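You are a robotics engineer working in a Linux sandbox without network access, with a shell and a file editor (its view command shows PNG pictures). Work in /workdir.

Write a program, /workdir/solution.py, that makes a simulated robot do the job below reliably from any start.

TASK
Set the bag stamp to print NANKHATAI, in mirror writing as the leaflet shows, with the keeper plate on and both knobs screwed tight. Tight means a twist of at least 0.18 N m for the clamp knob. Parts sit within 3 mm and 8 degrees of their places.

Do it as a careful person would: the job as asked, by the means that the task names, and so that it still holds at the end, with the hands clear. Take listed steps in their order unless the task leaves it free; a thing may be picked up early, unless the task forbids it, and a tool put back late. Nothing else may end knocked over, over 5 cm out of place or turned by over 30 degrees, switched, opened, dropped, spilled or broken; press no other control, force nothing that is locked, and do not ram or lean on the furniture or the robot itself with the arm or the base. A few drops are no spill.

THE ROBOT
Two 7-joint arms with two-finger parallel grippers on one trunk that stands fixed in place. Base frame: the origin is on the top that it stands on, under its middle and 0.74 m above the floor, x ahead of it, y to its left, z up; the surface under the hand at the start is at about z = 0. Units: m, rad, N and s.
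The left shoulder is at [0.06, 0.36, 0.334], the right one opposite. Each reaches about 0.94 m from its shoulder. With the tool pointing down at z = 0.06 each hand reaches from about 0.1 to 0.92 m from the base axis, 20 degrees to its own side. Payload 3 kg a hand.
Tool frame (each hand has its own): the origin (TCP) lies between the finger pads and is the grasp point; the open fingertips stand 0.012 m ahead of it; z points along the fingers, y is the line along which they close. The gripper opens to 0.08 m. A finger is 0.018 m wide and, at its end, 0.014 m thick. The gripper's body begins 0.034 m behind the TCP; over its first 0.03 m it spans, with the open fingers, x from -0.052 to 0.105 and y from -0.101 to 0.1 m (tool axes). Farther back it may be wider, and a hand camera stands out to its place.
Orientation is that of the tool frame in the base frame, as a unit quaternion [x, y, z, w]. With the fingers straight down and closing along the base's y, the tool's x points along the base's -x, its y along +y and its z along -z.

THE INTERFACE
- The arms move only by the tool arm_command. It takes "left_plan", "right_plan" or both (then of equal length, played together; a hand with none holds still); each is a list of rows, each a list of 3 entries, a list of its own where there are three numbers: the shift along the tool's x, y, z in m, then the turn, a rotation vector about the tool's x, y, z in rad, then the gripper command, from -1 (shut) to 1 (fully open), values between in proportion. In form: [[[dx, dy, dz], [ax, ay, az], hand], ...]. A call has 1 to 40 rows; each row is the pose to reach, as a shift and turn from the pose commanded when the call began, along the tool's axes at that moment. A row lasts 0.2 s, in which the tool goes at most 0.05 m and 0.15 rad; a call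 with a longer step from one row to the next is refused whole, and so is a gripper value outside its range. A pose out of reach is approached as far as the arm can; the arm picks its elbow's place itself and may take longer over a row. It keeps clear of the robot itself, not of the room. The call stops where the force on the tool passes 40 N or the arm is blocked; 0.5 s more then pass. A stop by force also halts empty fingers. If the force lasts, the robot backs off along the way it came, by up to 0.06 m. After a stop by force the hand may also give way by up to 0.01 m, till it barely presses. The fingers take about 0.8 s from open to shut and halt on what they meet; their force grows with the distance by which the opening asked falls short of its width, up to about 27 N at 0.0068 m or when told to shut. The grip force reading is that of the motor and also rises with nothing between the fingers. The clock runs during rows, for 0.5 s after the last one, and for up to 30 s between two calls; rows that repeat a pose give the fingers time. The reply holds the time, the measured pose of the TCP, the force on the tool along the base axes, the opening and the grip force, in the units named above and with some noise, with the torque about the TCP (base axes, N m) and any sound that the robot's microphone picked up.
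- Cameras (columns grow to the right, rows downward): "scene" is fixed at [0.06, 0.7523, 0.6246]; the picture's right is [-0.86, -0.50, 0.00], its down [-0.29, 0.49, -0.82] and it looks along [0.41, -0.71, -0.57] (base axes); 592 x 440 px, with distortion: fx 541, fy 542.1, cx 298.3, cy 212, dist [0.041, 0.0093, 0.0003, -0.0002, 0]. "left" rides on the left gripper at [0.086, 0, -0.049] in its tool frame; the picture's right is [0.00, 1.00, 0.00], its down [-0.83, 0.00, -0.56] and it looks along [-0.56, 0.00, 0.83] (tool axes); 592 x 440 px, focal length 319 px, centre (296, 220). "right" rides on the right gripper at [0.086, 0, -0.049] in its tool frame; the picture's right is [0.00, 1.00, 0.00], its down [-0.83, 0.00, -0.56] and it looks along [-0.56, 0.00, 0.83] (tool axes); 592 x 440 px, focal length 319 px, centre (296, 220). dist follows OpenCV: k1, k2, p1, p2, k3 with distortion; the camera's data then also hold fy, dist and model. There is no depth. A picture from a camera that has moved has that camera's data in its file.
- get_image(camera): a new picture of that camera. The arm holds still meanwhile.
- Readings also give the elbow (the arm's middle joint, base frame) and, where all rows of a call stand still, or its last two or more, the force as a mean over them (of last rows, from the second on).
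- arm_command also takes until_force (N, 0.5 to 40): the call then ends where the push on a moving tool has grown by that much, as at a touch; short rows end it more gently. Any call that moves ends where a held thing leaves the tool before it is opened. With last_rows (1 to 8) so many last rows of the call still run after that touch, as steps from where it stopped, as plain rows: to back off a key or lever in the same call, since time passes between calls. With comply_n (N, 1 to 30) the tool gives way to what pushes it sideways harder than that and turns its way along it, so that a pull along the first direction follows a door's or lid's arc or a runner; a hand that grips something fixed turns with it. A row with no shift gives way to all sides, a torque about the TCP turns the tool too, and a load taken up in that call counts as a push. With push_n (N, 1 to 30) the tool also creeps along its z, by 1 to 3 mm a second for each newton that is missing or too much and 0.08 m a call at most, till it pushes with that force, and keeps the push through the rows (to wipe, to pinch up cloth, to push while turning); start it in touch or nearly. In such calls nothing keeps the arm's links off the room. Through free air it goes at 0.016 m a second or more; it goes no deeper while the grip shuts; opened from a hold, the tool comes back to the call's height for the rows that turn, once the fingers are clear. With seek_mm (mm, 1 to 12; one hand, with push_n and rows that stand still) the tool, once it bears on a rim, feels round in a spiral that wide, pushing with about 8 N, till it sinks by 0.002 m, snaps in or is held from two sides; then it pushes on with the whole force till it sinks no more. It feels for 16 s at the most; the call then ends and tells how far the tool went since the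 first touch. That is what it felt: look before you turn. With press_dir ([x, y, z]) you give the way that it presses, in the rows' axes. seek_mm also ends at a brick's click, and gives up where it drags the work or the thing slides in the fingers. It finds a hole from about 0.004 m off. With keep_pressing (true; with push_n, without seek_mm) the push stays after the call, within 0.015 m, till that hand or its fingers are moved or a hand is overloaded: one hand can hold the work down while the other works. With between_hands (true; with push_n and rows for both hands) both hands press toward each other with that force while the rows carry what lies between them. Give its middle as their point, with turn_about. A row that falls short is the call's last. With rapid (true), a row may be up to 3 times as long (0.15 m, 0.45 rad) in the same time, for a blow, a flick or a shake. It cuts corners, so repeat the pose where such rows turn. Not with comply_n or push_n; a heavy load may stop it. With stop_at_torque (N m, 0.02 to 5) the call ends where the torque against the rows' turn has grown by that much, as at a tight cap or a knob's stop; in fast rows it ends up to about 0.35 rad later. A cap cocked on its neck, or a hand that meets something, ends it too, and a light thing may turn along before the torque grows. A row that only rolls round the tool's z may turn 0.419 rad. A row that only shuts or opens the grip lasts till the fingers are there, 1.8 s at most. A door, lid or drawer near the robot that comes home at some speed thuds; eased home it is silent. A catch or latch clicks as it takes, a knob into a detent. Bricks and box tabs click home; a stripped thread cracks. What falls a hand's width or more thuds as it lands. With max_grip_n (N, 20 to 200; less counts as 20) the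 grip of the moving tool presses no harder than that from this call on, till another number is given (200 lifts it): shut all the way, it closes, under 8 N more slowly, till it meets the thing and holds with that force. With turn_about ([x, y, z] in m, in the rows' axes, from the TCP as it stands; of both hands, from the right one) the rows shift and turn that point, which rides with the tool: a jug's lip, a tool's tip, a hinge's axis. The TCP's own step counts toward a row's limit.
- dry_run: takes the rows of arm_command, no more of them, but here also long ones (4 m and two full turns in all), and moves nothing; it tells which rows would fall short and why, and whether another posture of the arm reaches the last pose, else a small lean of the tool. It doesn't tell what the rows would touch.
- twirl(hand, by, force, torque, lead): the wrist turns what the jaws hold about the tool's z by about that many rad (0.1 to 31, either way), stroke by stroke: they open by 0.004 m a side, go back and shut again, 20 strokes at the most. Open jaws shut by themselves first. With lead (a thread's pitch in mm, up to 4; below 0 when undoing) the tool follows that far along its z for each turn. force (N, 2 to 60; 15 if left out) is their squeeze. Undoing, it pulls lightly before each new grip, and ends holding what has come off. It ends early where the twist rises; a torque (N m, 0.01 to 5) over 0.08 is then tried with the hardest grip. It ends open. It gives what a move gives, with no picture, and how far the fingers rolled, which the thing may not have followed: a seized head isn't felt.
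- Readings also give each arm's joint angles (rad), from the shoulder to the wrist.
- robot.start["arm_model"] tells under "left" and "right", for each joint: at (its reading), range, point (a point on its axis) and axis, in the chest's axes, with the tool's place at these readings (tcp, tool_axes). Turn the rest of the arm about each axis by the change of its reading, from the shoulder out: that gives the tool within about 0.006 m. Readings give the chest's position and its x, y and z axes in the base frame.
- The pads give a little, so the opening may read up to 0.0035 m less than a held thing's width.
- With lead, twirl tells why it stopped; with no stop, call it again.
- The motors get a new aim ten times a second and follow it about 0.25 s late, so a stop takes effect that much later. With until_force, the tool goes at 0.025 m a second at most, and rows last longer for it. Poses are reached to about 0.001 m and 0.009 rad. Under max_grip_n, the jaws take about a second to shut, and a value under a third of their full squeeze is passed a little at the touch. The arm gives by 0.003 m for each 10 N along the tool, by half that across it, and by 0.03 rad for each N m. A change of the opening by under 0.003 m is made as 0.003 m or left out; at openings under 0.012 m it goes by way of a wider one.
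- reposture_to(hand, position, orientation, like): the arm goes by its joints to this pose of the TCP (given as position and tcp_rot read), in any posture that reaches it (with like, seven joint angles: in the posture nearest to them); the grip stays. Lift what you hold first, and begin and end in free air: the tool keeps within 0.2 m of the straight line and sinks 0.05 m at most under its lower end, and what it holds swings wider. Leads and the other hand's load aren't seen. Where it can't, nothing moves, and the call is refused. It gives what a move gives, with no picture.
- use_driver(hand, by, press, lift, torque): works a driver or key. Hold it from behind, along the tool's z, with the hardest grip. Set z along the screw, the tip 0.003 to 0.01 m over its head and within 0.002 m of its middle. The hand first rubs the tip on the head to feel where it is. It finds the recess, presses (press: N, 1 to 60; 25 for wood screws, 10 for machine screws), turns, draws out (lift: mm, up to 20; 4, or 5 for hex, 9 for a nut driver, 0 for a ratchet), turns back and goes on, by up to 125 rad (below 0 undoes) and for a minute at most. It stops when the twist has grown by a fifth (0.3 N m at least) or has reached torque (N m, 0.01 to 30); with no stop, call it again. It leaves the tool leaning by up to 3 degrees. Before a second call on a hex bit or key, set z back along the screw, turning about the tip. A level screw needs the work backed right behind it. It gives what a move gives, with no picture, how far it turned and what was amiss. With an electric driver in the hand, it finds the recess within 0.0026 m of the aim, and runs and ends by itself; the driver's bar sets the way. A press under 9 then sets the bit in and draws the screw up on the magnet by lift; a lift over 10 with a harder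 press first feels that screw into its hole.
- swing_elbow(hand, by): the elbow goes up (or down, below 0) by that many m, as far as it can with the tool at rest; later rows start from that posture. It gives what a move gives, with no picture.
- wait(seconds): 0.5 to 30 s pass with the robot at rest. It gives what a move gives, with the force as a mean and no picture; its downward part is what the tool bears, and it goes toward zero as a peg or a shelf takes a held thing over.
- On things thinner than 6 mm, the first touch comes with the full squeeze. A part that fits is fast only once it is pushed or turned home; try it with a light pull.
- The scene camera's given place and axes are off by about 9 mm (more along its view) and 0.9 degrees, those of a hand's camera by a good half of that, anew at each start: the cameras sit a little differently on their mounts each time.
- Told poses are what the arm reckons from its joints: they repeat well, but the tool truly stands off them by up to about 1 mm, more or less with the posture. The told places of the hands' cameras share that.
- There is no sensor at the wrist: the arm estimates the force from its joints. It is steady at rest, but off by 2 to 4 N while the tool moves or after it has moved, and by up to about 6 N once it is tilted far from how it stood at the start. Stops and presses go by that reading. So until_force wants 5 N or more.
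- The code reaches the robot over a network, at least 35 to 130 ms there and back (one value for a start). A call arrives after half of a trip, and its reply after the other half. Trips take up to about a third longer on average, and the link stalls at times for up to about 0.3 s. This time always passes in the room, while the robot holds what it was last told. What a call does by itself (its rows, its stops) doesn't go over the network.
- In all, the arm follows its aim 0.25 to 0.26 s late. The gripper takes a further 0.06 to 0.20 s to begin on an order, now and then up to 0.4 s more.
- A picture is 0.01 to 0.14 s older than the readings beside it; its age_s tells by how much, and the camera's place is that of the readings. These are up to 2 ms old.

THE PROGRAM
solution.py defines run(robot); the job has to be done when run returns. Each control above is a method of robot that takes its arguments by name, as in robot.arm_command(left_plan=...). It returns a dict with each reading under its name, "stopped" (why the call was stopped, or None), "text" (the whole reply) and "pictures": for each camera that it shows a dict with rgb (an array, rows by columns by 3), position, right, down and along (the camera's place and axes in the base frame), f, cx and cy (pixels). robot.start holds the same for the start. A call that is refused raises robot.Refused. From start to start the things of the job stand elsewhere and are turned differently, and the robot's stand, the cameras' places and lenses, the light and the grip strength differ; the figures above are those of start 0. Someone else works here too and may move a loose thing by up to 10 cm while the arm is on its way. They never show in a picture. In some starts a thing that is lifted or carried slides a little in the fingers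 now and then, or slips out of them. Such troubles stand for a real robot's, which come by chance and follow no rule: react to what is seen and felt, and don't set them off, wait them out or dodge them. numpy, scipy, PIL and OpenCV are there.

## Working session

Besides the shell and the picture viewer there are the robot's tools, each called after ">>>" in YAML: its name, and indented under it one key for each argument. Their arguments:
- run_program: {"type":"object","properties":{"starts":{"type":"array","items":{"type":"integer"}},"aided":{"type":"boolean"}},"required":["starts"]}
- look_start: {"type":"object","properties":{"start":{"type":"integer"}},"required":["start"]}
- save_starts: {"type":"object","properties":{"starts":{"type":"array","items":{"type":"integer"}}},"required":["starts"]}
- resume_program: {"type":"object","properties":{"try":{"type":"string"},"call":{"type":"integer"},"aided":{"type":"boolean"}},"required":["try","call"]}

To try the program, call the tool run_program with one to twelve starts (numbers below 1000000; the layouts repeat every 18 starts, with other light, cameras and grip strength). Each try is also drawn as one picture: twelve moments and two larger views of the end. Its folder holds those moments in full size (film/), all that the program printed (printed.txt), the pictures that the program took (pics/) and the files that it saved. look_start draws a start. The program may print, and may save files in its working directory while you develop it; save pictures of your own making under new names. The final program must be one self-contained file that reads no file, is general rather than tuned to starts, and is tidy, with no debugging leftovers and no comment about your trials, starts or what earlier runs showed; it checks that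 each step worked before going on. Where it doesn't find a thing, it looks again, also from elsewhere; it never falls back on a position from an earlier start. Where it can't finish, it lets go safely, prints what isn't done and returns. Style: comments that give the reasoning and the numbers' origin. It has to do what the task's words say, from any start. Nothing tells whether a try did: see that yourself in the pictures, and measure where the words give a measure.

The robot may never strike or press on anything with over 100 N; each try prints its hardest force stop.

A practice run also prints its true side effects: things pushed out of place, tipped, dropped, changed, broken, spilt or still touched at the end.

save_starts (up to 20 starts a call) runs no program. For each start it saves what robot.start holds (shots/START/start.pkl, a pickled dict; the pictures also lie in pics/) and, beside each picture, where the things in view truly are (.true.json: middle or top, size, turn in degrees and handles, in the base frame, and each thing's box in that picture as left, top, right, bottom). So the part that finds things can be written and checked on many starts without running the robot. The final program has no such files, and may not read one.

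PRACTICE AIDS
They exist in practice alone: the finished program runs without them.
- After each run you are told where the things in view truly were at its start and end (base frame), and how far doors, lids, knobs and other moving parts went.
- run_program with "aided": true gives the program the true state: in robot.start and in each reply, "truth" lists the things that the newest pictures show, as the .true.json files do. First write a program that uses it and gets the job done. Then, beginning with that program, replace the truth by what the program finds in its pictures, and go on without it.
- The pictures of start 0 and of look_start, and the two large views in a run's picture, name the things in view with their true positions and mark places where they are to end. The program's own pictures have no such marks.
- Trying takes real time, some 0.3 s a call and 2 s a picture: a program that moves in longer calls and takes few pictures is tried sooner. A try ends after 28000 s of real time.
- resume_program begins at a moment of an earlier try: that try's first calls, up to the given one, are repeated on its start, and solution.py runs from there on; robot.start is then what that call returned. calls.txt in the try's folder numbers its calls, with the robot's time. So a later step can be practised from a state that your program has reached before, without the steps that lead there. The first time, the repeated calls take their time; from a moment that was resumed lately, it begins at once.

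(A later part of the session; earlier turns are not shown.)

```bash
cd /workdir; cat dev/p5_task.py
```

```text
# ----------------------------------------------------------------------------------------------
# The job
# ----------------------------------------------------------------------------------------------

TOUCH = 7           # N: a contact, as against the 2 to 4 N that the force reading is off in motion
TIGHT = 0.27        # N m: half as much again as is asked for, since the wrist only estimates it
PATIENCE = 2200     # s: over twice what the job takes with a few mishaps
HOLD_DOWN = 12      # N: at least 6 N arrive, and 2 N of friction at the far letters hold 0.3 N m
KNOB_SEAT = (HOLDER_TOP + PLATE_TOP) * MM
THREAD = 0.006      # a knob meets the thread this far above its seat,
LEAD = 0.001        # and sinks by this much a turn
KNOB_GRIP = 0.014   # the TCP's height over that seat: the fingertips then clear the plate by 2 mm
SPARES = "LE"


@dataclass(eq=False)
class Place:
    """Where a part goes, in the holder's frame.

    `jam` is how far above its seat a part may stop and still have gone in; a part that sits on top
    of the dividers, the letters or the stud stops higher.
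    """
    name: str
    shape: Shape
    seats: list
    jam: float

    def takes(self, thing):
        return thing.shape is self.shape and (thing.upright or self.shape is PLATE)

    def holds(self, off):
        """Whether a part that is this pose off a seat is in it."""
        if self.shape is KNOB:
            return norm(off[:2, 3]) < 0.005 and off[2, 2] > np.cos(8 * DEG)
        misses = carry(off, self.shape.corners) - self.shape.corners
        return norm(misses[:, :2]).max() < 0.003 and np.abs(misses[:, 2]).max() < self.jam


def places():
    both_ways = lambda T: [T, T @ HALF_TURN]
    letters = [Place(f"letter {k + 1} ({letter})", BLOCKS[letter],
                     both_ways(pocket(k))[:1 + (letter in SAME_UPSIDE_DOWN)], 0.006)
               for k, letter in enumerate(WORD)]
    plate = Place("the keeper plate", PLATE, both_ways(shift(z=HOLDER_TOP * MM)), 0.011)
    knobs = [Place(f"knob {k + 1}", KNOB, list(shift(x * MM, 0, KNOB_SEAT + THREAD) @ spin(2, ALL_ROUND)), 0.004)
             for k, x in enumerate((STUD_X, -STUD_X))]
    return letters + [plate] + knobs


def viewpoint(point, distance, yaw, tilt):
    """The tool pose from which the hand camera looks at the point, this far off the vertical."""
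    R = spin(2, yaw) @ DOWN @ spin(1, CAMERA_LEAN - tilt)
    return shift(*(np.array(point) - carry(R @ MOUNT, [0, 0, distance]))) @ R


class Job:
    def __init__(self, robot):
        self.robot, self.scene = robot, Scene()
        self.planner = Planner(self.scene)
        self.left, self.right = (Arm(robot, name, self.scene) for name in ("left", "right"))
        self.left.other, self.right.other = self.right, self.left
        self.cameras = {"left": Camera(), "right": Camera()}
        self.arm = self.left        # the one at work; the other waits aside
        self.carried = None         # the thing in its hand,
        self.held = None            # and that thing's pose in tool axes
        self.missed = []            # points where something was lost sight of
        self.places, self.tight = places(), []

    # Arms

    def arms_for(self, point):
        return (self.left, self.right) if point[1] > -0.04 else (self.right, self.left)

    def park(self, arm):
        side = np.sign(arm.chain.shoulder[1])
        aside = shift(0.34, 0.52 * side, 0.42) @ spin(2, 0.5 * side) @ DOWN
        if apart(arm.T, aside)[0] > 0.01:
            arm.go([aside])

    def use(self, arm):
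        self.arm = arm.other
        self.park(arm.other)
        self.arm = arm

    def lower(self, P):
        """Comes down to the pose P or to a touch. Returns how far above P the tool has stopped."""
        arm = self.arm
        above = lambda: arm.T[2, 3] - P[2, 3]
        # The arm stops a quarter of a second late, so the last 20 mm go at 10 mm a second.
        stopped = above() > 0.024 and arm.move(lifted(P, 0.02), step=0.005, until_force=TOUCH)
        stopped = stopped or arm.move(P, step=0.002, until_force=TOUCH)
        log("lower", stopped, "above %.1f" % (above() / MM), arm.force)  # DEBUG
        return above()

    def rise(self):
        """Lifts the hand straight up till it and its load are clear of everything on the table."""
        arm = self.arm
        low = (PALM + fingers(arm.width) + arm.load).at(arm.T).corners[..., 2].min()
        if low < HOVER:
            # Slowly at first, so that what the fingers brush isn't dragged along.
            start = arm.aim
            stopped = arm.move(*[lifted(start, by) for by in (0.003, 0.008, 0.016, max(HOVER + 0.005 - low, 0.03))])
            if stopped and stopped != FELL_SHORT:
                raise Trouble(f"the {arm.name} hand is stuck: {stopped}")

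    # Looking

    def picture(self):
        # The arm takes about a second after a move to settle within 0.1 mm.
        self.arm.command("wait", seconds=0.5)
        name = self.arm.name
        return View(self.robot.get_image(camera=name)["pictures"][name], self.cameras[name],
                    fingers(self.arm.width))

    def look(self, arm, point, distance, tilt, yaws=ALL_ROUND):
        """A list with a view of the point, from the one of these sides that suits the arm best; an
        empty list if it can take none of them."""
        self.use(arm)
        obstacles, screens = self.scene.obstacles(), self.scene.screens() + STAND
        options = []
        for yaw in yaws:
            P = viewpoint(point, distance, yaw, tilt * DEG)
            hand = (PALM + fingers(arm.opening) + arm.load).at(P)
            if (hand.gaps(obstacles + CLUTTER).min() > 0.015
                    and not screens.hide((P @ MOUNT)[:3, 3], np.array([point]) + [0, 0, 0.02])[0]):
                options.append((arm.effort([P], obstacles), P))
        for cost, P in sorted(options, key=lambda option: option[0])[:2]:
            try:
                if cost < np.inf:
                    arm.go([P])
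                    return [self.picture()]
            except Trouble as trouble:
                print(trouble)
        return []

    def look_twice(self, point, distance, tilts=(8, 36)):
        """Two views of the point from different sides, by whichever arm can take them."""
        views = []
        for arm in (self.arm,) if self.carried else self.arms_for(point):
            for tilt in (*tilts, 22, 45):
                sights = [(view.eye - point) / norm(view.eye - point) for view in views]
                yaws = [yaw for yaw in ALL_ROUND
                        if all(-(viewpoint(point, 1, yaw, tilt * DEG) @ MOUNT)[:3, 2] @ sight < np.cos(33 * DEG)
                               for sight in sights)]
                views += self.look(arm, point, distance, tilt, yaws)
                if len(views) == 2:
                    return views
        return views

    def overview(self, x=0.36, distance=0.335):
        """Views that cover the whole width of the table from high up."""
        sweep = ((self.left, 0.42), (self.left, 0.18), (self.right, -0.02), (self.right, -0.22), (self.right, -0.42))
        return [view for arm, y in sweep for view in self.look(arm, (x, y, 0), distance, 10, [0])]

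    def survey(self):
        """Finds the holder, calibrates the cameras on it, and then finds everything else."""
        scene = self.scene
        for arm in (self.left, self.right):
            arm.glide(shift(z=max(0.38 - arm.T[2, 3], 0)) @ arm.aim, step=0.045)
        views = []
        for x in (0.36, 0.42, 0.3):
            views += self.overview(x)
            scene.holder, scene.leaflet = find_oblong(views, HOLDER, "grey", 133, 26, HOLDER_TOP), find_leaflet(views)
            if scene.holder is not None and scene.leaflet is not None:
                break
        else:
            raise Trouble("the holder or the leaflet is nowhere to be seen")
        # The holder is alike at both ends. As in the leaflet, the letters' tops point away.
        if scene.holder[0, 1] < 0:
            scene.holder = scene.holder @ HALF_TURN
        for arm in (self.right, self.left):
            self.calibrate(arm, [view for view in views if view.camera is self.cameras[arm.name]])
        scene.map_large_things(views)
        scene.discover(views)

    def calibrate(self, arm, far_views):
        """Views aimed beside the holder's middle tell the camera's roll from the holder's turn."""
        camera = self.cameras[arm.name]
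        sides = ((0, 5, 0.2, 0, 0.04), (45, 34, 0.22, -0.04, 0), (90, 30, 0.19, 0.05, 0),
                 (180, 15, 0.2, 0, -0.03), (225, 20, 0.2, 0.04, 0), (270, 10, 0.17, -0.06, 0))
        for _ in range(3):
            T = self.scene.holder
            views = [view for yaw, tilt, distance, x, y in sides for view in self.look(
                arm, carry(T, [x, y, 0.017]), distance, tilt, yaw_of(T) + np.array([yaw, yaw + 15]) * DEG)]
            if len(views) > 3:
                T, share = calibrate(camera, views + far_views, T)
                log("calibrated", arm.name, len(views), share, (inv(MOUNT) @ camera.mount)[:3, 3] / MM, rotvec(inv(MOUNT) @ camera.mount) / DEG, T[:2, 3] / MM, yaw_of(T) / DEG)  # DEBUG
                if share > 0.75:
                    self.scene.holder = T
                    return
            # The holder may have been moved since the first views.
            camera.mount, far_views = MOUNT, []
            self.find_holder()
        raise Trouble(f"the {arm.name} camera's pictures of the holder don't agree")

    def find_holder(self):
        """Looks for the holder afresh, round where it was."""
        scene = self.scene
        views = self.look_twice(carry(scene.holder, [0, 0, 0.017]), 0.32, (8, 28))
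        if not views:
            raise Trouble("the holder can't be looked at")
        if any(place.shape is PLATE for place in scene.fitted):
            T = find_oblong(views, PLATE, "brass", 133, 21, 22, least=0.25)     # partly covered
        else:
            T = find_oblong(views, HOLDER, "grey", 133, 26, HOLDER_TOP)
        yaw, starts = yaw_of(scene.holder), [scene.holder]
        if T is not None:
            starts.append(flat(*T[:2, 3], 0, yaw + wrap(2 * (yaw_of(T) - yaw)) / 2))
        T, share, _ = max((fit_level(views, HOLDER, T, [8, 4, 2]) for T in starts), key=lambda fit: fit[2])
        log("find holder", round(share, 2), (inv(scene.holder) @ T)[:3, 3] / MM, (yaw_of(T) - yaw_of(scene.holder)) / DEG)  # DEBUG
        if share < 0.3:
            raise Trouble("the holder is not to be seen")
        scene.holder = T

    def find_plate(self):
        scene = self.scene
        others = scene.round_plate()
        T = find_plate(self.look_twice(scene.plate.middle, 0.3, (8, 30)), others) if scene.plate else None
        T = find_plate(self.overview(), others) if T is None else T
        if T is None:
            raise Trouble("the plate is not to be seen")
        scene.plate = Thing(PLATE, T, sure=True)
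        if scene.plate_home is None:
            scene.plate_home = T

    def inspect(self, thing):
        """Looks closely at a thing, and with it at the doubtful ones round it."""
        scene = self.scene
        near = [other.middle for other in scene.doubtful() if norm(other.middle - thing.middle) < 0.08]
        point, looks = thing.middle if thing.looks else np.mean(near + [thing.middle], 0), thing.looks
        thing.sure = False
        scene.update(self.look_twice(point, (0.19, 0.15, 0.22)[looks % 3], ((8, 36), (30, 30), (20, 40))[looks % 3]))
        for other in scene.loose:
            if norm(other.middle - thing.middle) < 0.015:
                other.looks = looks + 1

    def search(self, wide):
        """Looks for missing things: round where they were lost, or else all over the table."""
        scene = self.scene
        while self.missed and not scene.complete():
            point = self.missed.pop()
            scene.update(self.look_twice(np.r_[point[:2], 0.01], 0.27))
        self.missed = []
        for x, y in itertools.product((0.28, 0.48), np.arange(0.5, -0.6, -0.2) if wide else []):
            if not scene.complete():
                scene.update(self.look(self.arms_for((x, y))[0], (x, y, 0.01), 0.27, 15))

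    # Handling

    def take(self, plan):
        """Picks the thing up, after a last look from just above it."""
        arm, thing, scene = plan.arm, plan.thing, self.scene
        log("take", thing, thing.middle, plan)  # DEBUG
        self.use(arm)
        arm.grip(plan.opening)
        P = thing.T @ plan.grasp
        self.planner.failed.append((arm, P))
        arm.go([lifted(P, HOVER), P])
        if not self.check_lying(thing, self.picture()):
            raise Trouble(f"the {thing} isn't where it was")
        P = thing.T @ plan.grasp
        if self.planner.room(thing, [P, lifted(P, 0.02)], plan.opening).max() == np.inf:
            raise Trouble(f"there is no room to take the {thing} that way")
        arm.glide(lifted(P, 0.045))
        thing.sure = False
        if self.lower(P) > 0.002:
            raise Trouble(f"the hand met something over the {thing}")
        # The pads give, so the width reads up to 3.5 mm short.
        if not -0.0035 < arm.grip(0) - plan.width < 0.002:
            arm.grip(plan.opening)
            raise Trouble(f"the fingers didn't shut on the {thing} as they should")
        self.planner.failed.pop()
        scene.remove(thing)
        self.carried, self.width = thing, plan.width
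        self.hold(inv(plan.grasp))
        self.rise()

    def hold(self, held):
        self.held, self.arm.load = held, self.carried.shape.solid.at(held)

    def check_load(self, view):
        """Measures how the thing sits in the hand."""
        if self.arm.width < self.width - 0.004:
            raise Trouble(f"the {self.carried} has slipped out of the hand")
        held, share, hits = fit_held(view, self.carried.shape, self.held)
        log("held", self.carried, round(share, 2), hits, (held - self.held)[:3, 3] / MM, rotvec(held @ inv(self.held)) / DEG)  # DEBUG
        if share > 0.5 and hits > 10:
            self.hold(held)
        return share > 0.5 and hits > 10

    def release(self, T, play):
        """Lets go of the thing, which should then lie at T, and returns a view of it."""
        arm, thing = self.arm, self.carried
        arm.grip(arm.width + play)
        self.carried, arm.load = None, NOTHING
        thing.T, thing.level = T, lowest(T, thing.shape.corners)
        thing.leans, thing.sure, thing.looks = False, False, 0
        self.scene.add(thing)
        self.rise()
        return self.picture()

    def check_lying(self, thing, view):
        thing.sure = self.scene.still_there(thing, view)
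        if not thing.sure:
            self.missed.append(thing.middle)
        return thing.sure

    def put_down(self):
        """Sets the carried thing down on a free place, upright if the grasp allows."""
        arm, thing = self.arm, self.carried
        for _ in range(4):
            self.check_load(self.picture())
            found = self.planner.spot(arm, thing, self.held)
            if found is None:
                raise Trouble(f"there is no place to set the {thing} down")
            P, level = found
            log("put down", thing, P[:3, 3], "tilt", np.arcsin(P[2, 0]) / DEG)  # DEBUG
            self.planner.failed.append((arm, P))
            arm.go([lifted(P, HOVER), P])
            self.planner.failed.pop()
            before = self.held
            self.check_load(self.picture())
            if apart(before, self.held)[1] < 3 * DEG:
                break
        P = shift(z=level - lowest(P @ self.held, thing.shape.corners)) @ P
        self.lower(lifted(P, -0.0015))
        self.check_lying(thing, self.release(settled(thing.shape, arm.T @ self.held, level), PLAY))

    def check_holder(self, view):
        """Refits the holder in a close view; tells whether it is still there."""
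        scene = self.scene
        others = sum((thing.solid for thing in scene.loose), self.arm.load.grown(0.001).at(view.tool))
        T, share, hits = fit_holder(view, scene.stamp(), scene.holder, others)
        log("holder", round(share, 2), hits, (inv(scene.holder) @ T)[:3, 3] / MM, (yaw_of(T) - yaw_of(scene.holder)) / DEG)  # DEBUG
        if share > 0.55 and hits > 40:
            scene.holder = T
        return share > 0.55 and hits > 40

    def press_in(self, P, jam):
        """Lowers the carried part to the tool pose P. Returns how far above that it has stopped.

        The arm is too stiff to slide down a chamfer, so where the part stops on a rim, the hand
        feels round for the hole; the plate may stop twice, on the letters and on the studs.
        """
        arm = self.arm
        above, before = self.lower(lifted(P, -0.001)) - 0.001, np.inf
        while 0.6 * jam < above < min(before - 0.0015, 0.025):
            arm.move(arm.aim, rest=2, push_n=8, seek_mm=4, press_dir=arm.downward)
            arm.aim, before, above = arm.T, above, arm.T[2, 3] - P[2, 3]
            log("seek", (inv(P) @ arm.T)[:3, 3] / MM)  # DEBUG
        return above

    def insert(self, place):
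        """Brings the carried part over its place, measures both, and lowers it in."""
        arm, thing, scene = self.arm, self.carried, self.scene
        for _ in range(3):
            seats = [scene.holder @ seat for seat in place.seats]
            k = self.planner.seat(arm, thing, seats, self.held)
            if k is None:
                break
            seat = inv(scene.holder) @ seats[k]
            goal = lambda: scene.holder @ seat @ inv(self.held)
            arm.go([lifted(goal(), HOVER), goal()])
            view = self.picture()
            if not self.check_load(view):
                break
            if not self.check_holder(view):
                self.find_holder()
                continue
            P = goal()
            arm.glide(lifted(P, HOVER), lifted(P, 0.04))
            if self.press_in(P, place.jam) > place.jam:
                self.check_load(self.picture())     # it may only have slid down in the fingers
            if (arm.T - goal())[2, 3] < place.jam:
                # Feeling for the hole may have dragged the holder along.
                scene.holder = shift(*(arm.T - goal())[:2, 3]) @ scene.holder
                view = self.release(scene.holder @ seat, 0.008)
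                self.check_holder(view)
                thing.T = scene.holder @ seat
                # A knob is caught by the thread at once; it is looked at again before it is turned.
                thing.sure = place.shape is KNOB or self.check_lying(thing, view)
                return
            print(f"{place.name} did not go in")
            self.rise()
        raise Trouble(f"{place.name} won't go in with this grasp")

    def shift_aside(self, things):
        """Stands up or moves the one of these things that is easiest to take; False if none can be."""
        for choice in (0, 1):
            plans = [self.planner.grasp(self.arms_for(thing.middle)[choice], thing) for thing in things]
            if any(plans):
                self.take(min(filter(None, plans), key=lambda plan: plan.cost))
                self.put_down()
                return True
        return False

    # Steps

    def recover(self):
        """Frees the hand after trouble, and sets down what it may still hold."""
        arm = self.arm
        if self.carried and arm.command("wait", seconds=0.5) and arm.width < self.width - 0.004:
            print(f"the {self.carried} was lost on the way")
            if self.carried.shape is PLATE:
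                T = arm.T @ self.held
                self.scene.plate = Thing(PLATE, flat(*T[:2, 3], 0.02, yaw_of(T)))
            else:
                self.missed.append(arm.T[:3, 3])
            self.carried, arm.load = None, NOTHING
        self.rise()
        if self.carried:
            self.put_down()

    def advance(self, place):
        """Makes one move toward getting a part into this place."""
        scene = self.scene
        self.search(wide=False)
        doubtful = scene.doubtful()
        if doubtful:
            return self.inspect(min(doubtful, key=lambda thing: norm(thing.middle - self.arm.T[:3, 3])))
        if place.shape is PLATE and not (scene.plate and scene.plate.sure):
            return self.find_plate()
        if scene.note_fitted(place):
            return None
        movable = [thing for thing in scene.loose if not (thing.letter and thing.letter in SPARES)]
        if self.shift_aside([thing for thing in scene.loose if scene.on_holder(thing)]):
            return None
        ready = [thing for thing in scene.loose + [scene.plate] if thing and place.takes(thing)]
        seats = [] if place.shape is KNOB else [scene.holder @ seat for seat in place.seats]
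        for choice in (0, 1):
            plans = [self.planner.grasp(self.arms_for(thing.middle)[choice], thing, seats) for thing in ready]
            if any(plans):
                self.take(min(filter(None, plans), key=lambda plan: plan.cost))
                self.insert(place)
                return scene.note_fitted(place)
        # A part that stands too close to others is moved; one that lies is stood up and then read.
        wanted = ready or [thing for thing in movable if thing.shape.cue == place.shape.cue and not thing.upright]
        neighbours = [thing for thing in movable
                      if any(0 < norm(thing.middle - other.middle) < 0.09 for other in wanted)]
        if self.shift_aside(wanted) or self.shift_aside(neighbours):
            return None
        for thing in scene.loose:
            thing.sure, thing.looks = False, min(thing.looks, 2)
        self.search(wide=True)
        raise Trouble(f"nothing can be taken for {place.name}")

    def measure_knob(self, knob, views):
        """Notes how high a knob stands on its stud. Returns its pose as the views show it, or None."""
        scene = self.scene
        fits = [fit_level(views, KNOB, scene.holder @ shift(*knob.T[:2, 3], z), [5, 3, 2, 2], scene.things(knob),
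                          (0.001, 0.001, 0.002, 1e-4)) for z in KNOB_SEAT + np.linspace(0, THREAD, 5)]
        T, share, hits = max(fits, key=lambda fit: fit[1] * fit[2])
        log("knob", [(round(f[1], 2), f[2], round(f[0][2, 3] / MM, 1)) for f in fits], (inv(scene.holder) @ T)[:3, 3] / MM)  # DEBUG
        if share < 0.5:
            return None
        knob.T = shift(*knob.T[:2, 3], T[2, 3])
        return T

    def steady(self, arm, grasp):
        """Holds the stamp down. Left to itself it would turn along at about 0.2 N m."""
        scene, self.arm = self.scene, arm
        arm.grip(0)
        arm.go([lifted(scene.holder @ grasp, HOVER), scene.holder @ grasp])
        if not self.check_holder(self.picture()):
            raise Trouble("the holder isn't where it was")
        P = scene.holder @ grasp
        arm.glide(lifted(P, 0.03))
        if not 0.001 < self.lower(lifted(P, -0.007)) < 0.01:
            raise Trouble("the hand didn't come down on the letters")
        arm.move(arm.aim, rest=5, push_n=HOLD_DOWN, keep_pressing=True, press_dir=arm.downward)
        log("pressing", arm.force, (inv(P) @ arm.T)[:3, 3] / MM)  # DEBUG
        arm.aim = arm.T

    def stroke(self, P, angle, **options):
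        """Grips the knob at the pose P, turns by the angle, lets go and turns back. Returns how far
        the hand has turned, and whether the twist has stopped it."""
        arm = self.arm
        if abs(arm.grip(0) - 0.025) > 0.003:
            raise Trouble("the fingers didn't shut on the knob as they should")
        stopped = arm.move(P @ spin(2, angle), turn=0.3, **options)
        rolled = rotvec(inv(P) @ arm.T)[2]
        arm.grip(KNOB_OPENING)
        arm.glide(P @ spin(2, rolled), P, turn=0.4)
        log("stroke", round(rolled, 2), stopped and stopped[:60])  # DEBUG
        return max(rolled, 0.1), "torque" in (stopped or "")

    def turn_home(self, knob, P, angle):
        """Turns the knob down its thread, stroke by stroke, till the twist shows that it is tight."""
        seated = 2 * np.pi * THREAD / LEAD
        most, tight = max(knob.turned, seated) + 4 * np.pi, False
        # Before the thread is used up, a twist only comes from the hand pulling sideways.
        while not (tight and knob.turned > seated - 0.5):
            if knob.turned > most:
                raise Trouble("the knob turns on and on")
            rolled, tight = self.stroke(P, angle, stop_at_torque=TIGHT)
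            knob.turned += rolled
        # After a stop the hand swings back a little and eases the knob. So the last strokes have
        # none; the fingers slip at about 0.3 N m, which keeps the thread safe.
        for _ in range(round(150 * DEG / angle + 0.3)):
            self.stroke(P, angle)

    def screw(self, place):
        """One hand holds the stamp while the other turns the knob down; then looks whether it is home."""
        scene, knob = self.scene, self.scene.fitted[place]
        stud = lambda: carry(scene.holder, [*knob.T[:2, 3], KNOB_SEAT + KNOB_GRIP])
        for arm in (self.arm, self.arm.other):
            self.park(arm)
        found = self.planner.steadying((self.left, self.right), stud())
        if found is None:
            raise Trouble(f"the hands have no room to tighten {place.name}")
        helper, arm = found[0], found[0].other
        log("steady", helper.name, found[1][:3, 3] / MM, np.arcsin(found[1][2, 0]) / DEG)  # DEBUG
        self.planner.failed.append((helper, scene.holder @ found[1]))
        try:
            self.steady(*found)
            self.arm = arm
            way = self.planner.strokes(arm, stud())[0]
            if way is None:
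                raise Trouble(f"there is no room to turn {place.name}")
            P, angle = way[1], apart(way[1], way[-1])[1]
            arm.grip(KNOB_OPENING)
            arm.go(way)
            view = self.picture()
            self.check_holder(view)
            T = self.measure_knob(knob, [view])
            if T is None:
                raise Trouble(f"{place.name} is not to be seen on its stud")
            P[:2, 3] = T[:2, 3]
            arm.glide(lifted(P, 0.045))
            if self.lower(P) > 0.002:
                raise Trouble(f"the hand met something over {place.name}")
            self.turn_home(knob, P, angle)
            self.rise()
            self.measure_knob(knob, [self.picture()])
        finally:
            # The turning hand leaves first: it may reach over the other.
            arm.grip(KNOB_OPENING)
            for self.arm in (arm, helper):
                self.rise()
                self.park(self.arm)
        if knob.T[2, 3] > KNOB_SEAT + 0.002:
            raise Trouble(f"{place.name} is stuck short of the plate")
        self.planner.failed.pop()
        self.tight.append(place)

    def review(self):
        """After trouble: finds the holder again, and checks that the knobs on it are still there."""
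        scene = self.scene
        self.find_holder()
        for place, knob in list(scene.fitted.items()):
            if place.shape is KNOB and place not in self.tight:
                point = carry(scene.holder, knob.middle)
                views = self.look_twice(point, 0.17)
                if views and not any(self.measure_knob(knob, [view]) is not None for view in views):
                    del scene.fitted[place]
                    self.missed.append(point)

    def is_done(self, place):
        return place in (self.tight if place.shape is KNOB else self.scene.fitted)

    def complete(self, place):
        """Goes on till this place's part is on and tight; after trouble it frees the hand and looks again."""
        moves, troubles, shaken = itertools.count(), 0, False
        while troubles < 12 and self.arm.time < PATIENCE and next(moves) < 60:
            try:
                self.recover()
                if shaken:
                    shaken = False
                    self.review()
                if self.is_done(place):
                    return
                if place in self.scene.fitted:
                    self.screw(place)
                else:
                    self.advance(place)
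            except Trouble as trouble:
                print(trouble)
                troubles, shaken = troubles + 1, True
        raise Trouble(f"giving up on {place.name}")

    def work(self):
        self.survey()
        for place in self.places:
            self.complete(place)
            log(place.name, "is on")  # DEBUG

    def let_go(self):
        """Sets down what the hand still holds: on a free place, or else gently where it is."""
        try:
            self.recover()
        except Trouble:
            if self.carried:
                arm = self.arm
                self.lower(shift(z=-lowest(arm.T @ self.held, self.carried.shape.corners)) @ arm.aim)
                self.release(arm.T @ self.held, PLAY)

    def finish(self):
        """Lets go, takes the hands clear and tells what is not done."""
        for step in (self.let_go, lambda: self.park(self.arm), lambda: self.park(self.arm.other)):
            try:
                step()
            except Trouble as trouble:
                print(trouble)
        missing = [f"{place.name} is not {'tight' if place in self.scene.fitted else 'on'}"
                   for place in self.places if not self.is_done(place)]
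        print("Not done: " + "; ".join(missing) if missing else f"The stamp is set to print {WORD}.")


def run(robot):
    job = Job(robot)
    try:
        job.work()
    except Trouble as trouble:
        print(trouble)
    finally:
        job.finish()
```

```bash
cd /workdir; cat dev/p1_motion.py
```

```text
import itertools
from collections import defaultdict
from dataclasses import dataclass, field, replace

import cv2
import numpy as np
from scipy import ndimage
from scipy.spatial.transform import Rotation

MM = 1e-3
DEG = np.pi / 180
FELL_SHORT = "it fell short"


class Trouble(Exception):
    """A step did not work out; the caller looks again and retries, or gives up."""


# ----------------------------------------------------------------------------------------------
# Poses and boxes
# ----------------------------------------------------------------------------------------------

def rot(axis, angle):
    """Rotation matrices about the x (0), y (1) or z (2) axis, for one angle or an array."""
    angle = np.asarray(angle, float)
    i, j = (axis + 1) % 3, (axis + 2) % 3
    R = np.zeros(angle.shape + (3, 3))
    R[..., axis, axis] = 1
    R[..., i, i] = R[..., j, j] = np.cos(angle)
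    R[..., j, i] = np.sin(angle)
    R[..., i, j] = -R[..., j, i]
    return R


def pose(p=(0, 0, 0), R=np.eye(3)):
    """4 x 4 poses from positions and rotation matrices."""
    p, R = np.asarray(p, float), np.asarray(R, float)
    T = np.zeros(np.broadcast_shapes(p.shape[:-1], R.shape[:-2]) + (4, 4))
    T[..., :3, :3], T[..., :3, 3], T[..., 3, 3] = R, p, 1
    return T


def shift(x=0.0, y=0.0, z=0.0):
    return pose((x, y, z))


def spin(axis, angle):
    return pose(R=rot(axis, angle))


def flat(x, y, z, yaw):
    return pose((x, y, z), rot(2, yaw))


def twist(v):
    """The pose for six numbers: a shift and a rotation vector."""
    return pose(v[:3], cv2.Rodrigues(np.asarray(v[3:6], float))[0])


def rotvec(R):
    return Rotation.from_matrix(R[..., :3, :3]).as_rotvec()


def inv(T):
    return np.linalg.inv(T)


def carry(T, points):
    """Points given in the frame T, in the frame that T is given in."""
    return np.asarray(points, float) @ T[:3, :3].T + T[:3, 3]


def norm(v):
    return np.linalg.norm(v, axis=-1)


def apart(A, B):
    """Distance and angle between two poses."""
    return norm(A[:3, 3] - B[:3, 3]), norm(rotvec(inv(A) @ B))


def between(A, B, part):
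    """The pose that part of the way from A to B."""
    return shift(*(B - A)[:3, 3] * part) @ A @ twist(np.r_[0, 0, 0, rotvec(inv(A) @ B) * part])


def yaw_of(T):
    return np.arctan2(T[1, 0], T[0, 0])


def wrap(angle):
    return (angle + np.pi) % (2 * np.pi) - np.pi


DOWN = spin(1, np.pi)  # the tool with its fingers straight down, its camera nearest the robot


@dataclass
class Boxes:
    """A set of oriented boxes: the poses of their middles and their half sizes."""
    T: np.ndarray
    half: np.ndarray

    @staticmethod
    def mm(*spans):
        """Boxes from (x0, x1, y0, y1, z0, z1) in millimetres."""
        s = np.array(spans, float).reshape(-1, 3, 2) * MM
        return Boxes(pose(s.mean(2)), np.abs(s[..., 1] - s[..., 0]) / 2)

    def at(self, T):
        """The boxes carried to one pose, or copies of them at each of several."""
        moved = np.reshape(T, (-1, 1, 4, 4)) @ self.T
        return Boxes(moved.reshape(-1, 4, 4), np.tile(self.half, (len(moved), 1)))

    def __add__(self, other):
        return Boxes(np.concatenate([self.T, other.T]), np.concatenate([self.half, other.half]))

    def __getitem__(self, which):
        return Boxes(self.T[which], self.half[which])

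    def grown(self, by):
        return Boxes(self.T, self.half + by)

    def near(self, point, within):
        return self[norm(np.maximum(np.abs(self.local(point)) - self.half, 0)) < within]

    @property
    def corners(self):
        """The eight corners of each box: (boxes, 8, 3)."""
        own = self.half[:, None] * np.array(list(itertools.product((-1, 1), repeat=3)))
        return own @ self.T[:, :3, :3].swapaxes(1, 2) + self.T[:, None, :3, 3]

    def local(self, points):
        """Points in the axes of every box: (points, boxes, 3)."""
        R, c = self.T[:, :3, :3], self.T[:, :3, 3]
        return np.tensordot(points, R, ([-1], [1])) - np.einsum("bi,bij->bj", c, R)

    def distance(self, points):
        """From each point to the nearest box; below zero inside one."""
        d = np.abs(self.local(points)) - self.half
        return (norm(np.maximum(d, 0)) + np.minimum(d.max(-1), 0)).min(-1, initial=1.0)

    def gaps(self, other, enough=0.03):
        """From each box to the nearest of the others, by separating axes, up to `enough`."""
        out = np.full(len(self.T), enough)
        beyond = np.maximum(np.abs(other.local(self.T[:, :3, 3])) - other.half, 0)
        i, j = np.nonzero(norm(beyond) < norm(self.half)[:, None] + enough)
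        A, B = self.T[i, :3, :3].swapaxes(1, 2), other.T[j, :3, :3].swapaxes(1, 2)
        crossed = np.cross(A[:, :, None], B[:, None]).reshape(-1, 9, 3)
        axes = np.concatenate([A, B, crossed / np.maximum(norm(crossed), 1e-6)[..., None]], 1)
        reach = (np.abs(axes @ A.swapaxes(1, 2)) @ self.half[i, :, None]
                 + np.abs(axes @ B.swapaxes(1, 2)) @ other.half[j, :, None])
        gap = (np.abs(axes @ (self.T[i, :3, 3:] - other.T[j, :3, 3:])) - reach)[..., 0]
        np.minimum.at(out, i, np.where(norm(axes) > 0.5, gap, -1).max(1, initial=-1))
        return out

    def hide(self, eye, points):
        """Which points have a box between them and the eye."""
        a, b = self.local(eye[None]), self.local(points)
        d = np.where(np.abs(b - a) < 1e-9, 1e-9, b - a)
        t0, t1 = (-self.half - a) / d, (self.half - a) / d
        enter, leave = np.minimum(t0, t1).max(-1), np.maximum(t0, t1).min(-1)
        return ((enter < leave) & (leave > 0) & (enter < 1)).any(1)


NOTHING = Boxes(np.zeros((0, 4, 4)), np.zeros((0, 3)))
TABLE = Boxes.mm((-500, 1500, -1500, 1500, -200, 0))
CLUTTER = Boxes.mm((100, 1500, -1500, 1500, 0, 35))     # where a block may have been put unseen


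# ----------------------------------------------------------------------------------------------
# The arms
# ----------------------------------------------------------------------------------------------

# The hand in tool axes: the spans that the robot's description gives, split into palm, rear box,
# camera stalk and camera as one hand's camera shows the other hand.
PALM = (Boxes.mm((-22, 22, -102, 102, -64, -34), (-32, 32, -104, 104, -150, -64),
                 (-52, -20, -19, 19, -85, -46), (30, 95, -7, 7, -100, -66))
        + Boxes.mm((-15, 15, -15, 15, -15, 15)).at(shift(0.1, 0, -0.067) @ spin(1, -34 * DEG)))

# Links, from arm_model: shoulder to elbow, elbow to wrist and wrist to TCP, each in its own axes.
UPPER_ARM, FOREARM, WRIST = np.array([[0.0825, 0, 0.316], [-0.0825, 0, 0.384], [-0.088, 0, 0.207]])

# Balls that cover the right arm's links: the joint whose frame carries each, its middle and its
# radius in mm. The left arm is the mirror image.
BALLS = np.array([
    (0, -10, 0, -290, 85), (0, 0, 0, -200, 65), (0, 0, 0, -120, 68), (1, 0, -65, 0, 68),
    (1, 0, 65, 0, 68), (2, 0, 0, 100, 72), (2, 0, 0, 190, 66), (3, 45, 30, 270, 66),
    (4, 0, 52, 0, 62), (4, 0, -52, 0, 62), (4, -82, 0, 90, 66), (4, -82, 0, 170, 62),
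    (5, 0, 60, -150, 48), (5, 0, 85, -80, 42), (5, 0, 75, 0, 58), (5, 0, 0, 0, 58),
    (7, 0, 0, -225, 58), (7, 0, 0, -175, 52), (7, 0, 0, -130, 50)], float)
FIRST_FREE_BALL = 6   # the ones before it belong to the column, which stands on the table
HAND_BALLS = np.array([(0, y, z, 31) for y in (-75, -25, 25, 75) for z in (-60, -110)]
                      + [(100, 0, -67, 17), (-32, 0, -65, 22), (0, 0, 0, 15)], float) * MM


def fingers(opening):
    """The two fingers: a tip 18 mm wide and 15 mm thick, and a stem that bends outward."""
    h = opening / 2 / MM
    return Boxes.mm(*[(-x, x, s * (h + y0), s * (h + y1), z0, z1) for s in (-1, 1)
                      for x, y0, y1, z0, z1 in ((9, 0, 15, -10, 12), (10, 5, 21, -17, -10),
                                                (11, 10, 27, -34, -17))])


def hand_gap(poses, opening, obstacles, enough=0.03):
    """The least room round the hand at each pose."""
    hand = PALM + fingers(opening)
    return hand.at(np.array(poses)).gaps(obstacles, enough).reshape(-1, len(hand.T)).min(1)


class Chain:
    """One arm's kinematics. Its joints turn about z, y, z, y, z, y, z; the left one's z are reversed."""

    def __init__(self, model, chest):
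        self.shoulder = np.add(chest, model["point"][0])
        side = np.sign(model["axis"][0][2])
        self.sign = np.array([side, 1, side, 1, side, 1, side])
        self.low, self.high = np.array(model["range"]).T

    def frames(self, q):
        """The frames of the column and of the seven links, the last at the TCP: (8, ..., 4, 4)."""
        u = np.asarray(q) * self.sign
        out = [pose(self.shoulder, rot(2, np.zeros(u.shape[:-1])))]
        for k in range(7):
            link = {3: UPPER_ARM, 4: FOREARM, 6: WRIST}.get(k, (0, 0, 0))
            out.append(out[-1] @ pose(link, rot(2 - k % 2, u[..., k])))
        return np.array(out)

    def tool(self, q):
        return self.frames(q)[7]

    def balls(self, q):
        """Middles and radii of the balls round the links, then of those round the hand."""
        F = self.frames(np.reshape(q, (-1, 7)))
        joint = np.r_[BALLS[:, 0].astype(int), [7] * len(HAND_BALLS)]
        ball = np.vstack([BALLS[:, 1:] * MM, HAND_BALLS]) * [1, self.sign[0], 1, 1]
        middles = np.einsum("bnij,bj->nbi", F[joint, :, :3, :3], ball[:, :3])
        return middles + F[joint, :, :3, 3].swapaxes(0, 1), ball[:, 3]

    def solve(self, T, count=150):
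        """All postures that reach T: the last joint is stepped through, the rest follow from it."""
        u7 = np.linspace(self.low[6], self.high[6], count) * self.sign[6]
        R6 = T[:3, :3] @ rot(2, -u7)
        wrist = T[:3, 3] - R6 @ WRIST - self.shoulder
        bend = np.arctan2(UPPER_ARM[0], UPPER_ARM[2]) - np.arctan2(FOREARM[0], FOREARM[2])
        a, b = norm(UPPER_ARM), norm(FOREARM)
        out = []
        with np.errstate(invalid="ignore", divide="ignore"):
            u4 = bend + np.arccos((norm(wrist) ** 2 - a * a - b * b) / (2 * a * b))
            seen4 = rot(1, -u4) @ UPPER_ARM + FOREARM       # the wrist in the forearm's axes
            seen6 = np.einsum("nji,nj->ni", R6, wrist)      # and in those of the sixth link
            first = np.arcsin(-seen6[:, 1] / seen4[:, 0])
            for u5 in (first, wrap(np.pi - first)):
                u6 = (np.arctan2(seen4[:, 0] * np.cos(u5), seen4[:, 2])
                      - np.arctan2(seen6[:, 0], seen6[:, 2]))
                R3 = R6 @ rot(1, -u6) @ rot(2, -u5) @ rot(1, -u4)
                for s in (1, -1):
                    out.append(np.stack([np.arctan2(s * R3[:, 1, 2], s * R3[:, 0, 2]),
                                         s * np.arccos(R3[:, 2, 2]),
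                                         np.arctan2(s * R3[:, 2, 1], -s * R3[:, 2, 0]),
                                         u4, u5, wrap(u6), u7], 1))
            q = np.vstack(out) * self.sign
            return q[self.slack(q) > 0.04]

    def follow(self, q, A, B):
        """Takes postures from pose A to B by the least joint motion; tells which ones get there."""
        distance, angle = apart(A, B)
        count = int(max(distance / 0.04, angle / 0.3)) + 1
        for k in np.r_[np.arange(1, count + 1) / count, 1, 1]:
            F, T = self.frames(q), between(A, B, k)
            axes = np.stack([F[j + 1, :, :3, 2 - j % 2] * self.sign[j] for j in range(7)], 2)
            arms = (F[7, :, :3, 3] - F[1:, :, :3, 3]).transpose(1, 2, 0)
            J = np.concatenate([np.cross(axes, arms, axis=1), axes], 1)
            error = np.c_[T[:3, 3] - F[7, :, :3, 3], rotvec(T @ inv(F[7]))]
            Jt = J.swapaxes(1, 2)
            q = q + (Jt @ np.linalg.solve(J @ Jt + 1e-4 * np.eye(6), error[..., None]))[..., 0]
        return q, (norm(error) < 0.003) & (self.slack(q) > 0.02)

    def slack(self, q):
        """How far the tightest joint is from its end, in rad."""
        return np.minimum(q - self.low, self.high - q).min(-1)


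class Arm:
    """Plans and makes one arm's moves. `scene` gives what stands in the way."""

    def __init__(self, robot, name, scene):
        self.robot, self.name, self.scene = robot, name, scene
        self.chain = Chain(robot.start["arm_model"][name], robot.start["chest position"])
        self.other = None
        self.opening = 0.08     # as commanded
        self.load = NOTHING     # what the hand holds, in tool axes
        self.read(robot.start)
        self.aim = self.T       # as commanded: rows count from here

    def read(self, reply):
        get = lambda key: np.array(reply[f"{self.name}_{key}"], float)
        self.T = pose(get("position"), Rotation.from_quat(get("tcp_rot")).as_matrix())
        self.q, self.force = get("joint angles"), get("wrist_force")
        self.width, self.time = float(get("grip_width")), reply["time"]
        return reply

    @property
    def downward(self):
        """Straight down, in the axes that rows are given in."""
        return (-self.aim[2, :3]).tolist()

    # Planning

    def link_gap(self, q, obstacles):
        """The least room between the links and the obstacles, the other arm and the own column.

        The robot keeps a margin to itself and refuses postures within it: some 10 mm between these
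        balls of the two arms, 18 mm between wrist and column and 30 mm between hand and column.
        """
        middles, radii = self.chain.balls(q)
        free = slice(FIRST_FREE_BALL, len(BALLS))
        room = (obstacles.distance(middles[:, free]) - radii[free]).min(1)
        theirs, _ = self.other.chain.balls(self.other.q)
        across = (norm(middles[:, FIRST_FREE_BALL:, None] - theirs[0]) - radii
                  - np.where(np.arange(len(radii)) < 3, 0.03, 0.01))
        room = np.minimum(room, (across - radii[FIRST_FREE_BALL:, None]).min((1, 2)))
        wrist, column = slice(12, None), slice(0, FIRST_FREE_BALL + 1)
        own = norm(middles[:, wrist, None] - middles[:, None, column]) - radii[column]
        margins = np.where(np.arange(len(radii)) < len(BALLS), 0.018, 0.03)
        return np.minimum(room, (own - (radii + margins)[wrist, None]).min((1, 2)))

    def postures(self, poses, obstacles):
        """Postures for the first pose from which the others follow without a jump, with costs.

        The cost grows near a joint's end, near the stretched arm, near things and with the elbow
        low; the sum is taken at the worst of the poses.
        """
        start = q = self.chain.solve(poses[0])
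        cost = np.zeros(len(q))
        for k, T in enumerate(poses):
            if k and len(q):
                q, followed = self.chain.follow(q, poses[k - 1], T)
                start, q, cost = start[followed], q[followed], cost[followed]
            if not len(q):
                break
            room = self.link_gap(q, obstacles)
            here = (8 * np.maximum(0.35 - self.chain.slack(q), 0) + 3 * np.maximum(1.0 - q[:, 3], 0)
                    + 60 * np.maximum(0.035 - room, 0) + np.abs(q[:, [2, 4]]) @ [0.25, 0.5]
                    + 4 * np.maximum(0.5 - self.chain.frames(q)[4, :, 2, 3], 0))
            keep = room > 0.003
            start, q, cost = start[keep], q[keep], np.maximum(cost, here)[keep]
        return start, cost

    def effort(self, poses, obstacles):
        """The cost of the best posture for these poses; infinite if there is none."""
        return self.ranked(poses, obstacles)[1].min(initial=np.inf)

    def ranked(self, poses, obstacles):
        """The same postures, best first, counting also the way to them."""
        q, cost = self.postures(poses, obstacles)
        way = np.abs(q - self.q)
        cost = cost + (0.5 if len(self.load.T) else 0.25) * way[:, :6].sum(1) + 0.1 * way[:, 6]
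        order = np.argsort(cost)
        return q[order], cost[order]

    def path_room(self, q, obstacles):
        """Room at each posture of a path, for links, hand and load."""
        poses = self.chain.tool(q)
        room = np.minimum(self.link_gap(q, obstacles) + 0.01,
                          hand_gap(poses, max(self.opening, self.width), obstacles))
        if len(self.load.T):
            gaps = self.load.at(poses).gaps(obstacles)
            room = np.minimum(room, gaps.reshape(len(q), -1).min(1))
        return room

    def route(self, goal, obstacles, wander):
        """Postures to pass on the way to the goal, joined by straight moves of the joints; or None."""
        ends = np.array([self.q, goal])
        end_room, end_points = self.path_room(ends, obstacles), self.chain.tool(ends)[:, :3, 3]

        def free(a, b):
            # 20 mm of room are asked on the way, less only where an end itself has less.
            q = np.linspace(a, b, int(np.abs(b - a).max() / 0.03) + 2)
            away = norm(self.chain.tool(q)[:, None, :3, 3] - end_points)
            asked = np.minimum((end_room - 0.002 + 0.15 * away).min(1), 0.02)
            return (self.path_room(q, obstacles) >= asked).all()

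        def moved(q, point):
            T = self.chain.tool(q)
            (there,), (followed,) = self.chain.follow(q[None], T, pose(point, T[:3, :3]))
            return there if followed else q

        def shortened(path):
            k = next((k for k in range(len(path) - 1, 1, -1) if free(path[0], path[k])), 1)
            return path[k:k + 1] + (shortened(path[k:]) if k < len(path) - 1 else [])

        if free(self.q, goal):
            return [goal]
        # A straight move of the joints makes the tool sag, so the way is drawn up to a level line.
        # The tool turns all along it, or only at the beginning, or only at the end.
        for turned, by, ahead in itertools.product((np.linspace(0, 1, 5), [0, 1, 1, 1, 1], [0, 0, 0, 0, 1]),
                                                   (0.01, 0.05, 0.1, 0.17), (0, 0.06)):
            points = np.linspace(*end_points, 5) + np.outer([0, 0.7, 1, 0.7, 0], [ahead, 0, 0]) + [0, 0, by]
            path = [self.q, *map(moved, self.q + np.outer(turned, goal - self.q), points), goal]
            if all(map(free, path, path[1:])):
                return shortened(path)
        # Failing that, two trees of random postures grow from the ends until they meet.
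        random = np.random.default_rng(0)
        trees = [[[end]] + [[end, up] for up in (moved(end, point + [0, 0, by]) for by in (0.05, 0.12))
                            if free(end, up)] for end, point in zip(ends, end_points)]
        for attempt in range(300 if wander else 0):
            mine, theirs = trees[attempt % 2], trees[1 - attempt % 2]
            part = random.uniform()
            wish = self.q + part * (goal - self.q) + random.normal(0, 0.5, 7)
            wish = moved(np.clip(wish, self.chain.low + 0.1, self.chain.high - 0.1),
                         np.array([1 - part, part]) @ end_points + random.normal([0, 0, 0.1], 0.06))
            branch = min(mine, key=lambda path: norm(path[-1] - wish))
            if free(branch[-1], wish):
                mine.append(branch + [wish])
                meets = min(theirs, key=lambda path: norm(path[-1] - wish))
                if free(wish, meets[-1]):
                    return shortened((mine[-1] + meets[::-1])[::-1 if attempt % 2 else 1])
        return None

    def ways(self, poses, may_wander=True):
        """Routes to the first pose in up to three unlike postures, the direct ones first."""
        obstacles = self.scene.obstacles()
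        found, goals = self.ranked(poses, obstacles)[0], []
        while len(found) and len(goals) < 3:
            goals.append(found[0])
            found = found[np.abs(found - found[0]).max(1) > 0.4]
        for wander, k in itertools.product((False, True)[:1 + may_wander], range(len(goals))):
            path = goals[k] is not None and self.route(goals[k], obstacles + CLUTTER, wander)
            if path:
                log("route", k, wander, len(path)) if k or wander else 0  # DEBUG
                goals[k] = None
                yield path

    # Moving

    def command(self, control, **arguments):
        try:
            return self.read(getattr(self.robot, control)(**arguments))
        except self.robot.Refused as refusal:
            raise Trouble(f"the {self.name} arm refuses {control}: {refusal}")

    def reposture(self, q):
        """Goes straight in the joints, in legs that keep near enough to a straight move of the tool
        for reposture_to; with a load it also minds how the tool tilts."""
        poses = self.chain.tool(np.linspace(self.q, q, 13))
        direct = np.array([between(poses[0], poses[-1], part) for part in np.linspace(0, 1, 13)])
        if (norm((poses - direct)[:, :3, 3]).max() < 0.12
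                and poses[:, 2, 3].min() > direct[:, 2, 3].min() - 0.03
                and (norm((poses - direct)[:, 2, :3]).max() < 10 * DEG or not len(self.load.T))):
            T = poses[-1]
            try:
                reply = self.command("reposture_to", hand=self.name, position=T[:3, 3].tolist(), like=q.tolist(),
                                     orientation=Rotation.from_matrix(T[:3, :3]).as_quat().tolist())
            except Trouble:
                if np.abs(q - self.q).max() < 0.3:
                    raise
            else:
                if self.arrive(T) and not reply["stopped"]:
                    return
                raise Trouble(f"the {self.name} arm was stopped on its way: {reply['stopped']}")
        self.reposture((self.q + q) / 2)
        self.reposture(q)

    def arrive(self, T):
        """Notes the commanded pose: T if the tool gets there, else where the tool stands."""
        there = lambda: np.less(apart(self.T, T), (0.003, 0.03)).all()
        if not there():
            self.command("wait", seconds=1)     # it may only be late
        self.aim = T if there() else self.T
        return there()

    def go(self, poses):
        """Travels to the first pose, in a posture that also suits the others."""
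        for path in self.ways(poses):
            for q in path:
                self.reposture(q)
            if len(poses) == 1 or self.reaches(poses[1:]):
                return
        raise Trouble(f"the {self.name} arm finds no way to {poses[0][:3, 3].round(3)}")

    def rows(self, poses):
        hand = float(np.clip(self.opening / 0.04 - 1, -1, 1))
        steps = inv(self.aim) @ np.array(poses)
        return [[S[:3, 3].tolist(), rotvec(S).tolist(), hand] for S in steps]

    def reaches(self, poses):
        """Whether the robot itself finds these poses in reach from where the arm stands."""
        reply = self.robot.dry_run(**{f"{self.name}_plan": self.rows(poses)})
        return "fall short" not in reply["text"]

    def move(self, *targets, step=0.025, turn=0.12, rest=0, **options):
        """Moves the tool in straight lines. Returns why the call was stopped, or None."""
        poses = [self.aim]
        for T in targets:
            A, (distance, angle) = poses[-1], apart(poses[-1], T)
            count = max(1, int(np.ceil(max(distance / step, angle / turn))))
            poses += [between(A, T, k / count) for k in range(1, count + 1)]
        poses = poses[1:] + poses[-1:] * rest
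        for first in range(0, len(poses), 40):
            part = poses[first:first + 40]
            reply = self.command("arm_command", **{f"{self.name}_plan": self.rows(part)}, **options)
            if reply["stopped"]:
                self.aim = self.T
                return reply["stopped"]
            if not self.arrive(part[-1]):
                log("SHORT", apart(self.T, part[-1]), self.q, [l for l in reply["text"].split("\n") if ": [" not in l])  # DEBUG
                return FELL_SHORT
        return None

    def glide(self, *targets, **options):
        """A move through free air, which nothing should stop."""
        stopped = self.move(*targets, **options)
        if stopped:
            raise Trouble(f"the {self.name} arm stopped: {stopped}")

    def grip(self, opening, **options):
        """Sets the fingers and returns the width they come to."""
        self.opening = opening
        self.move(self.aim, **options)
        return self.width
```

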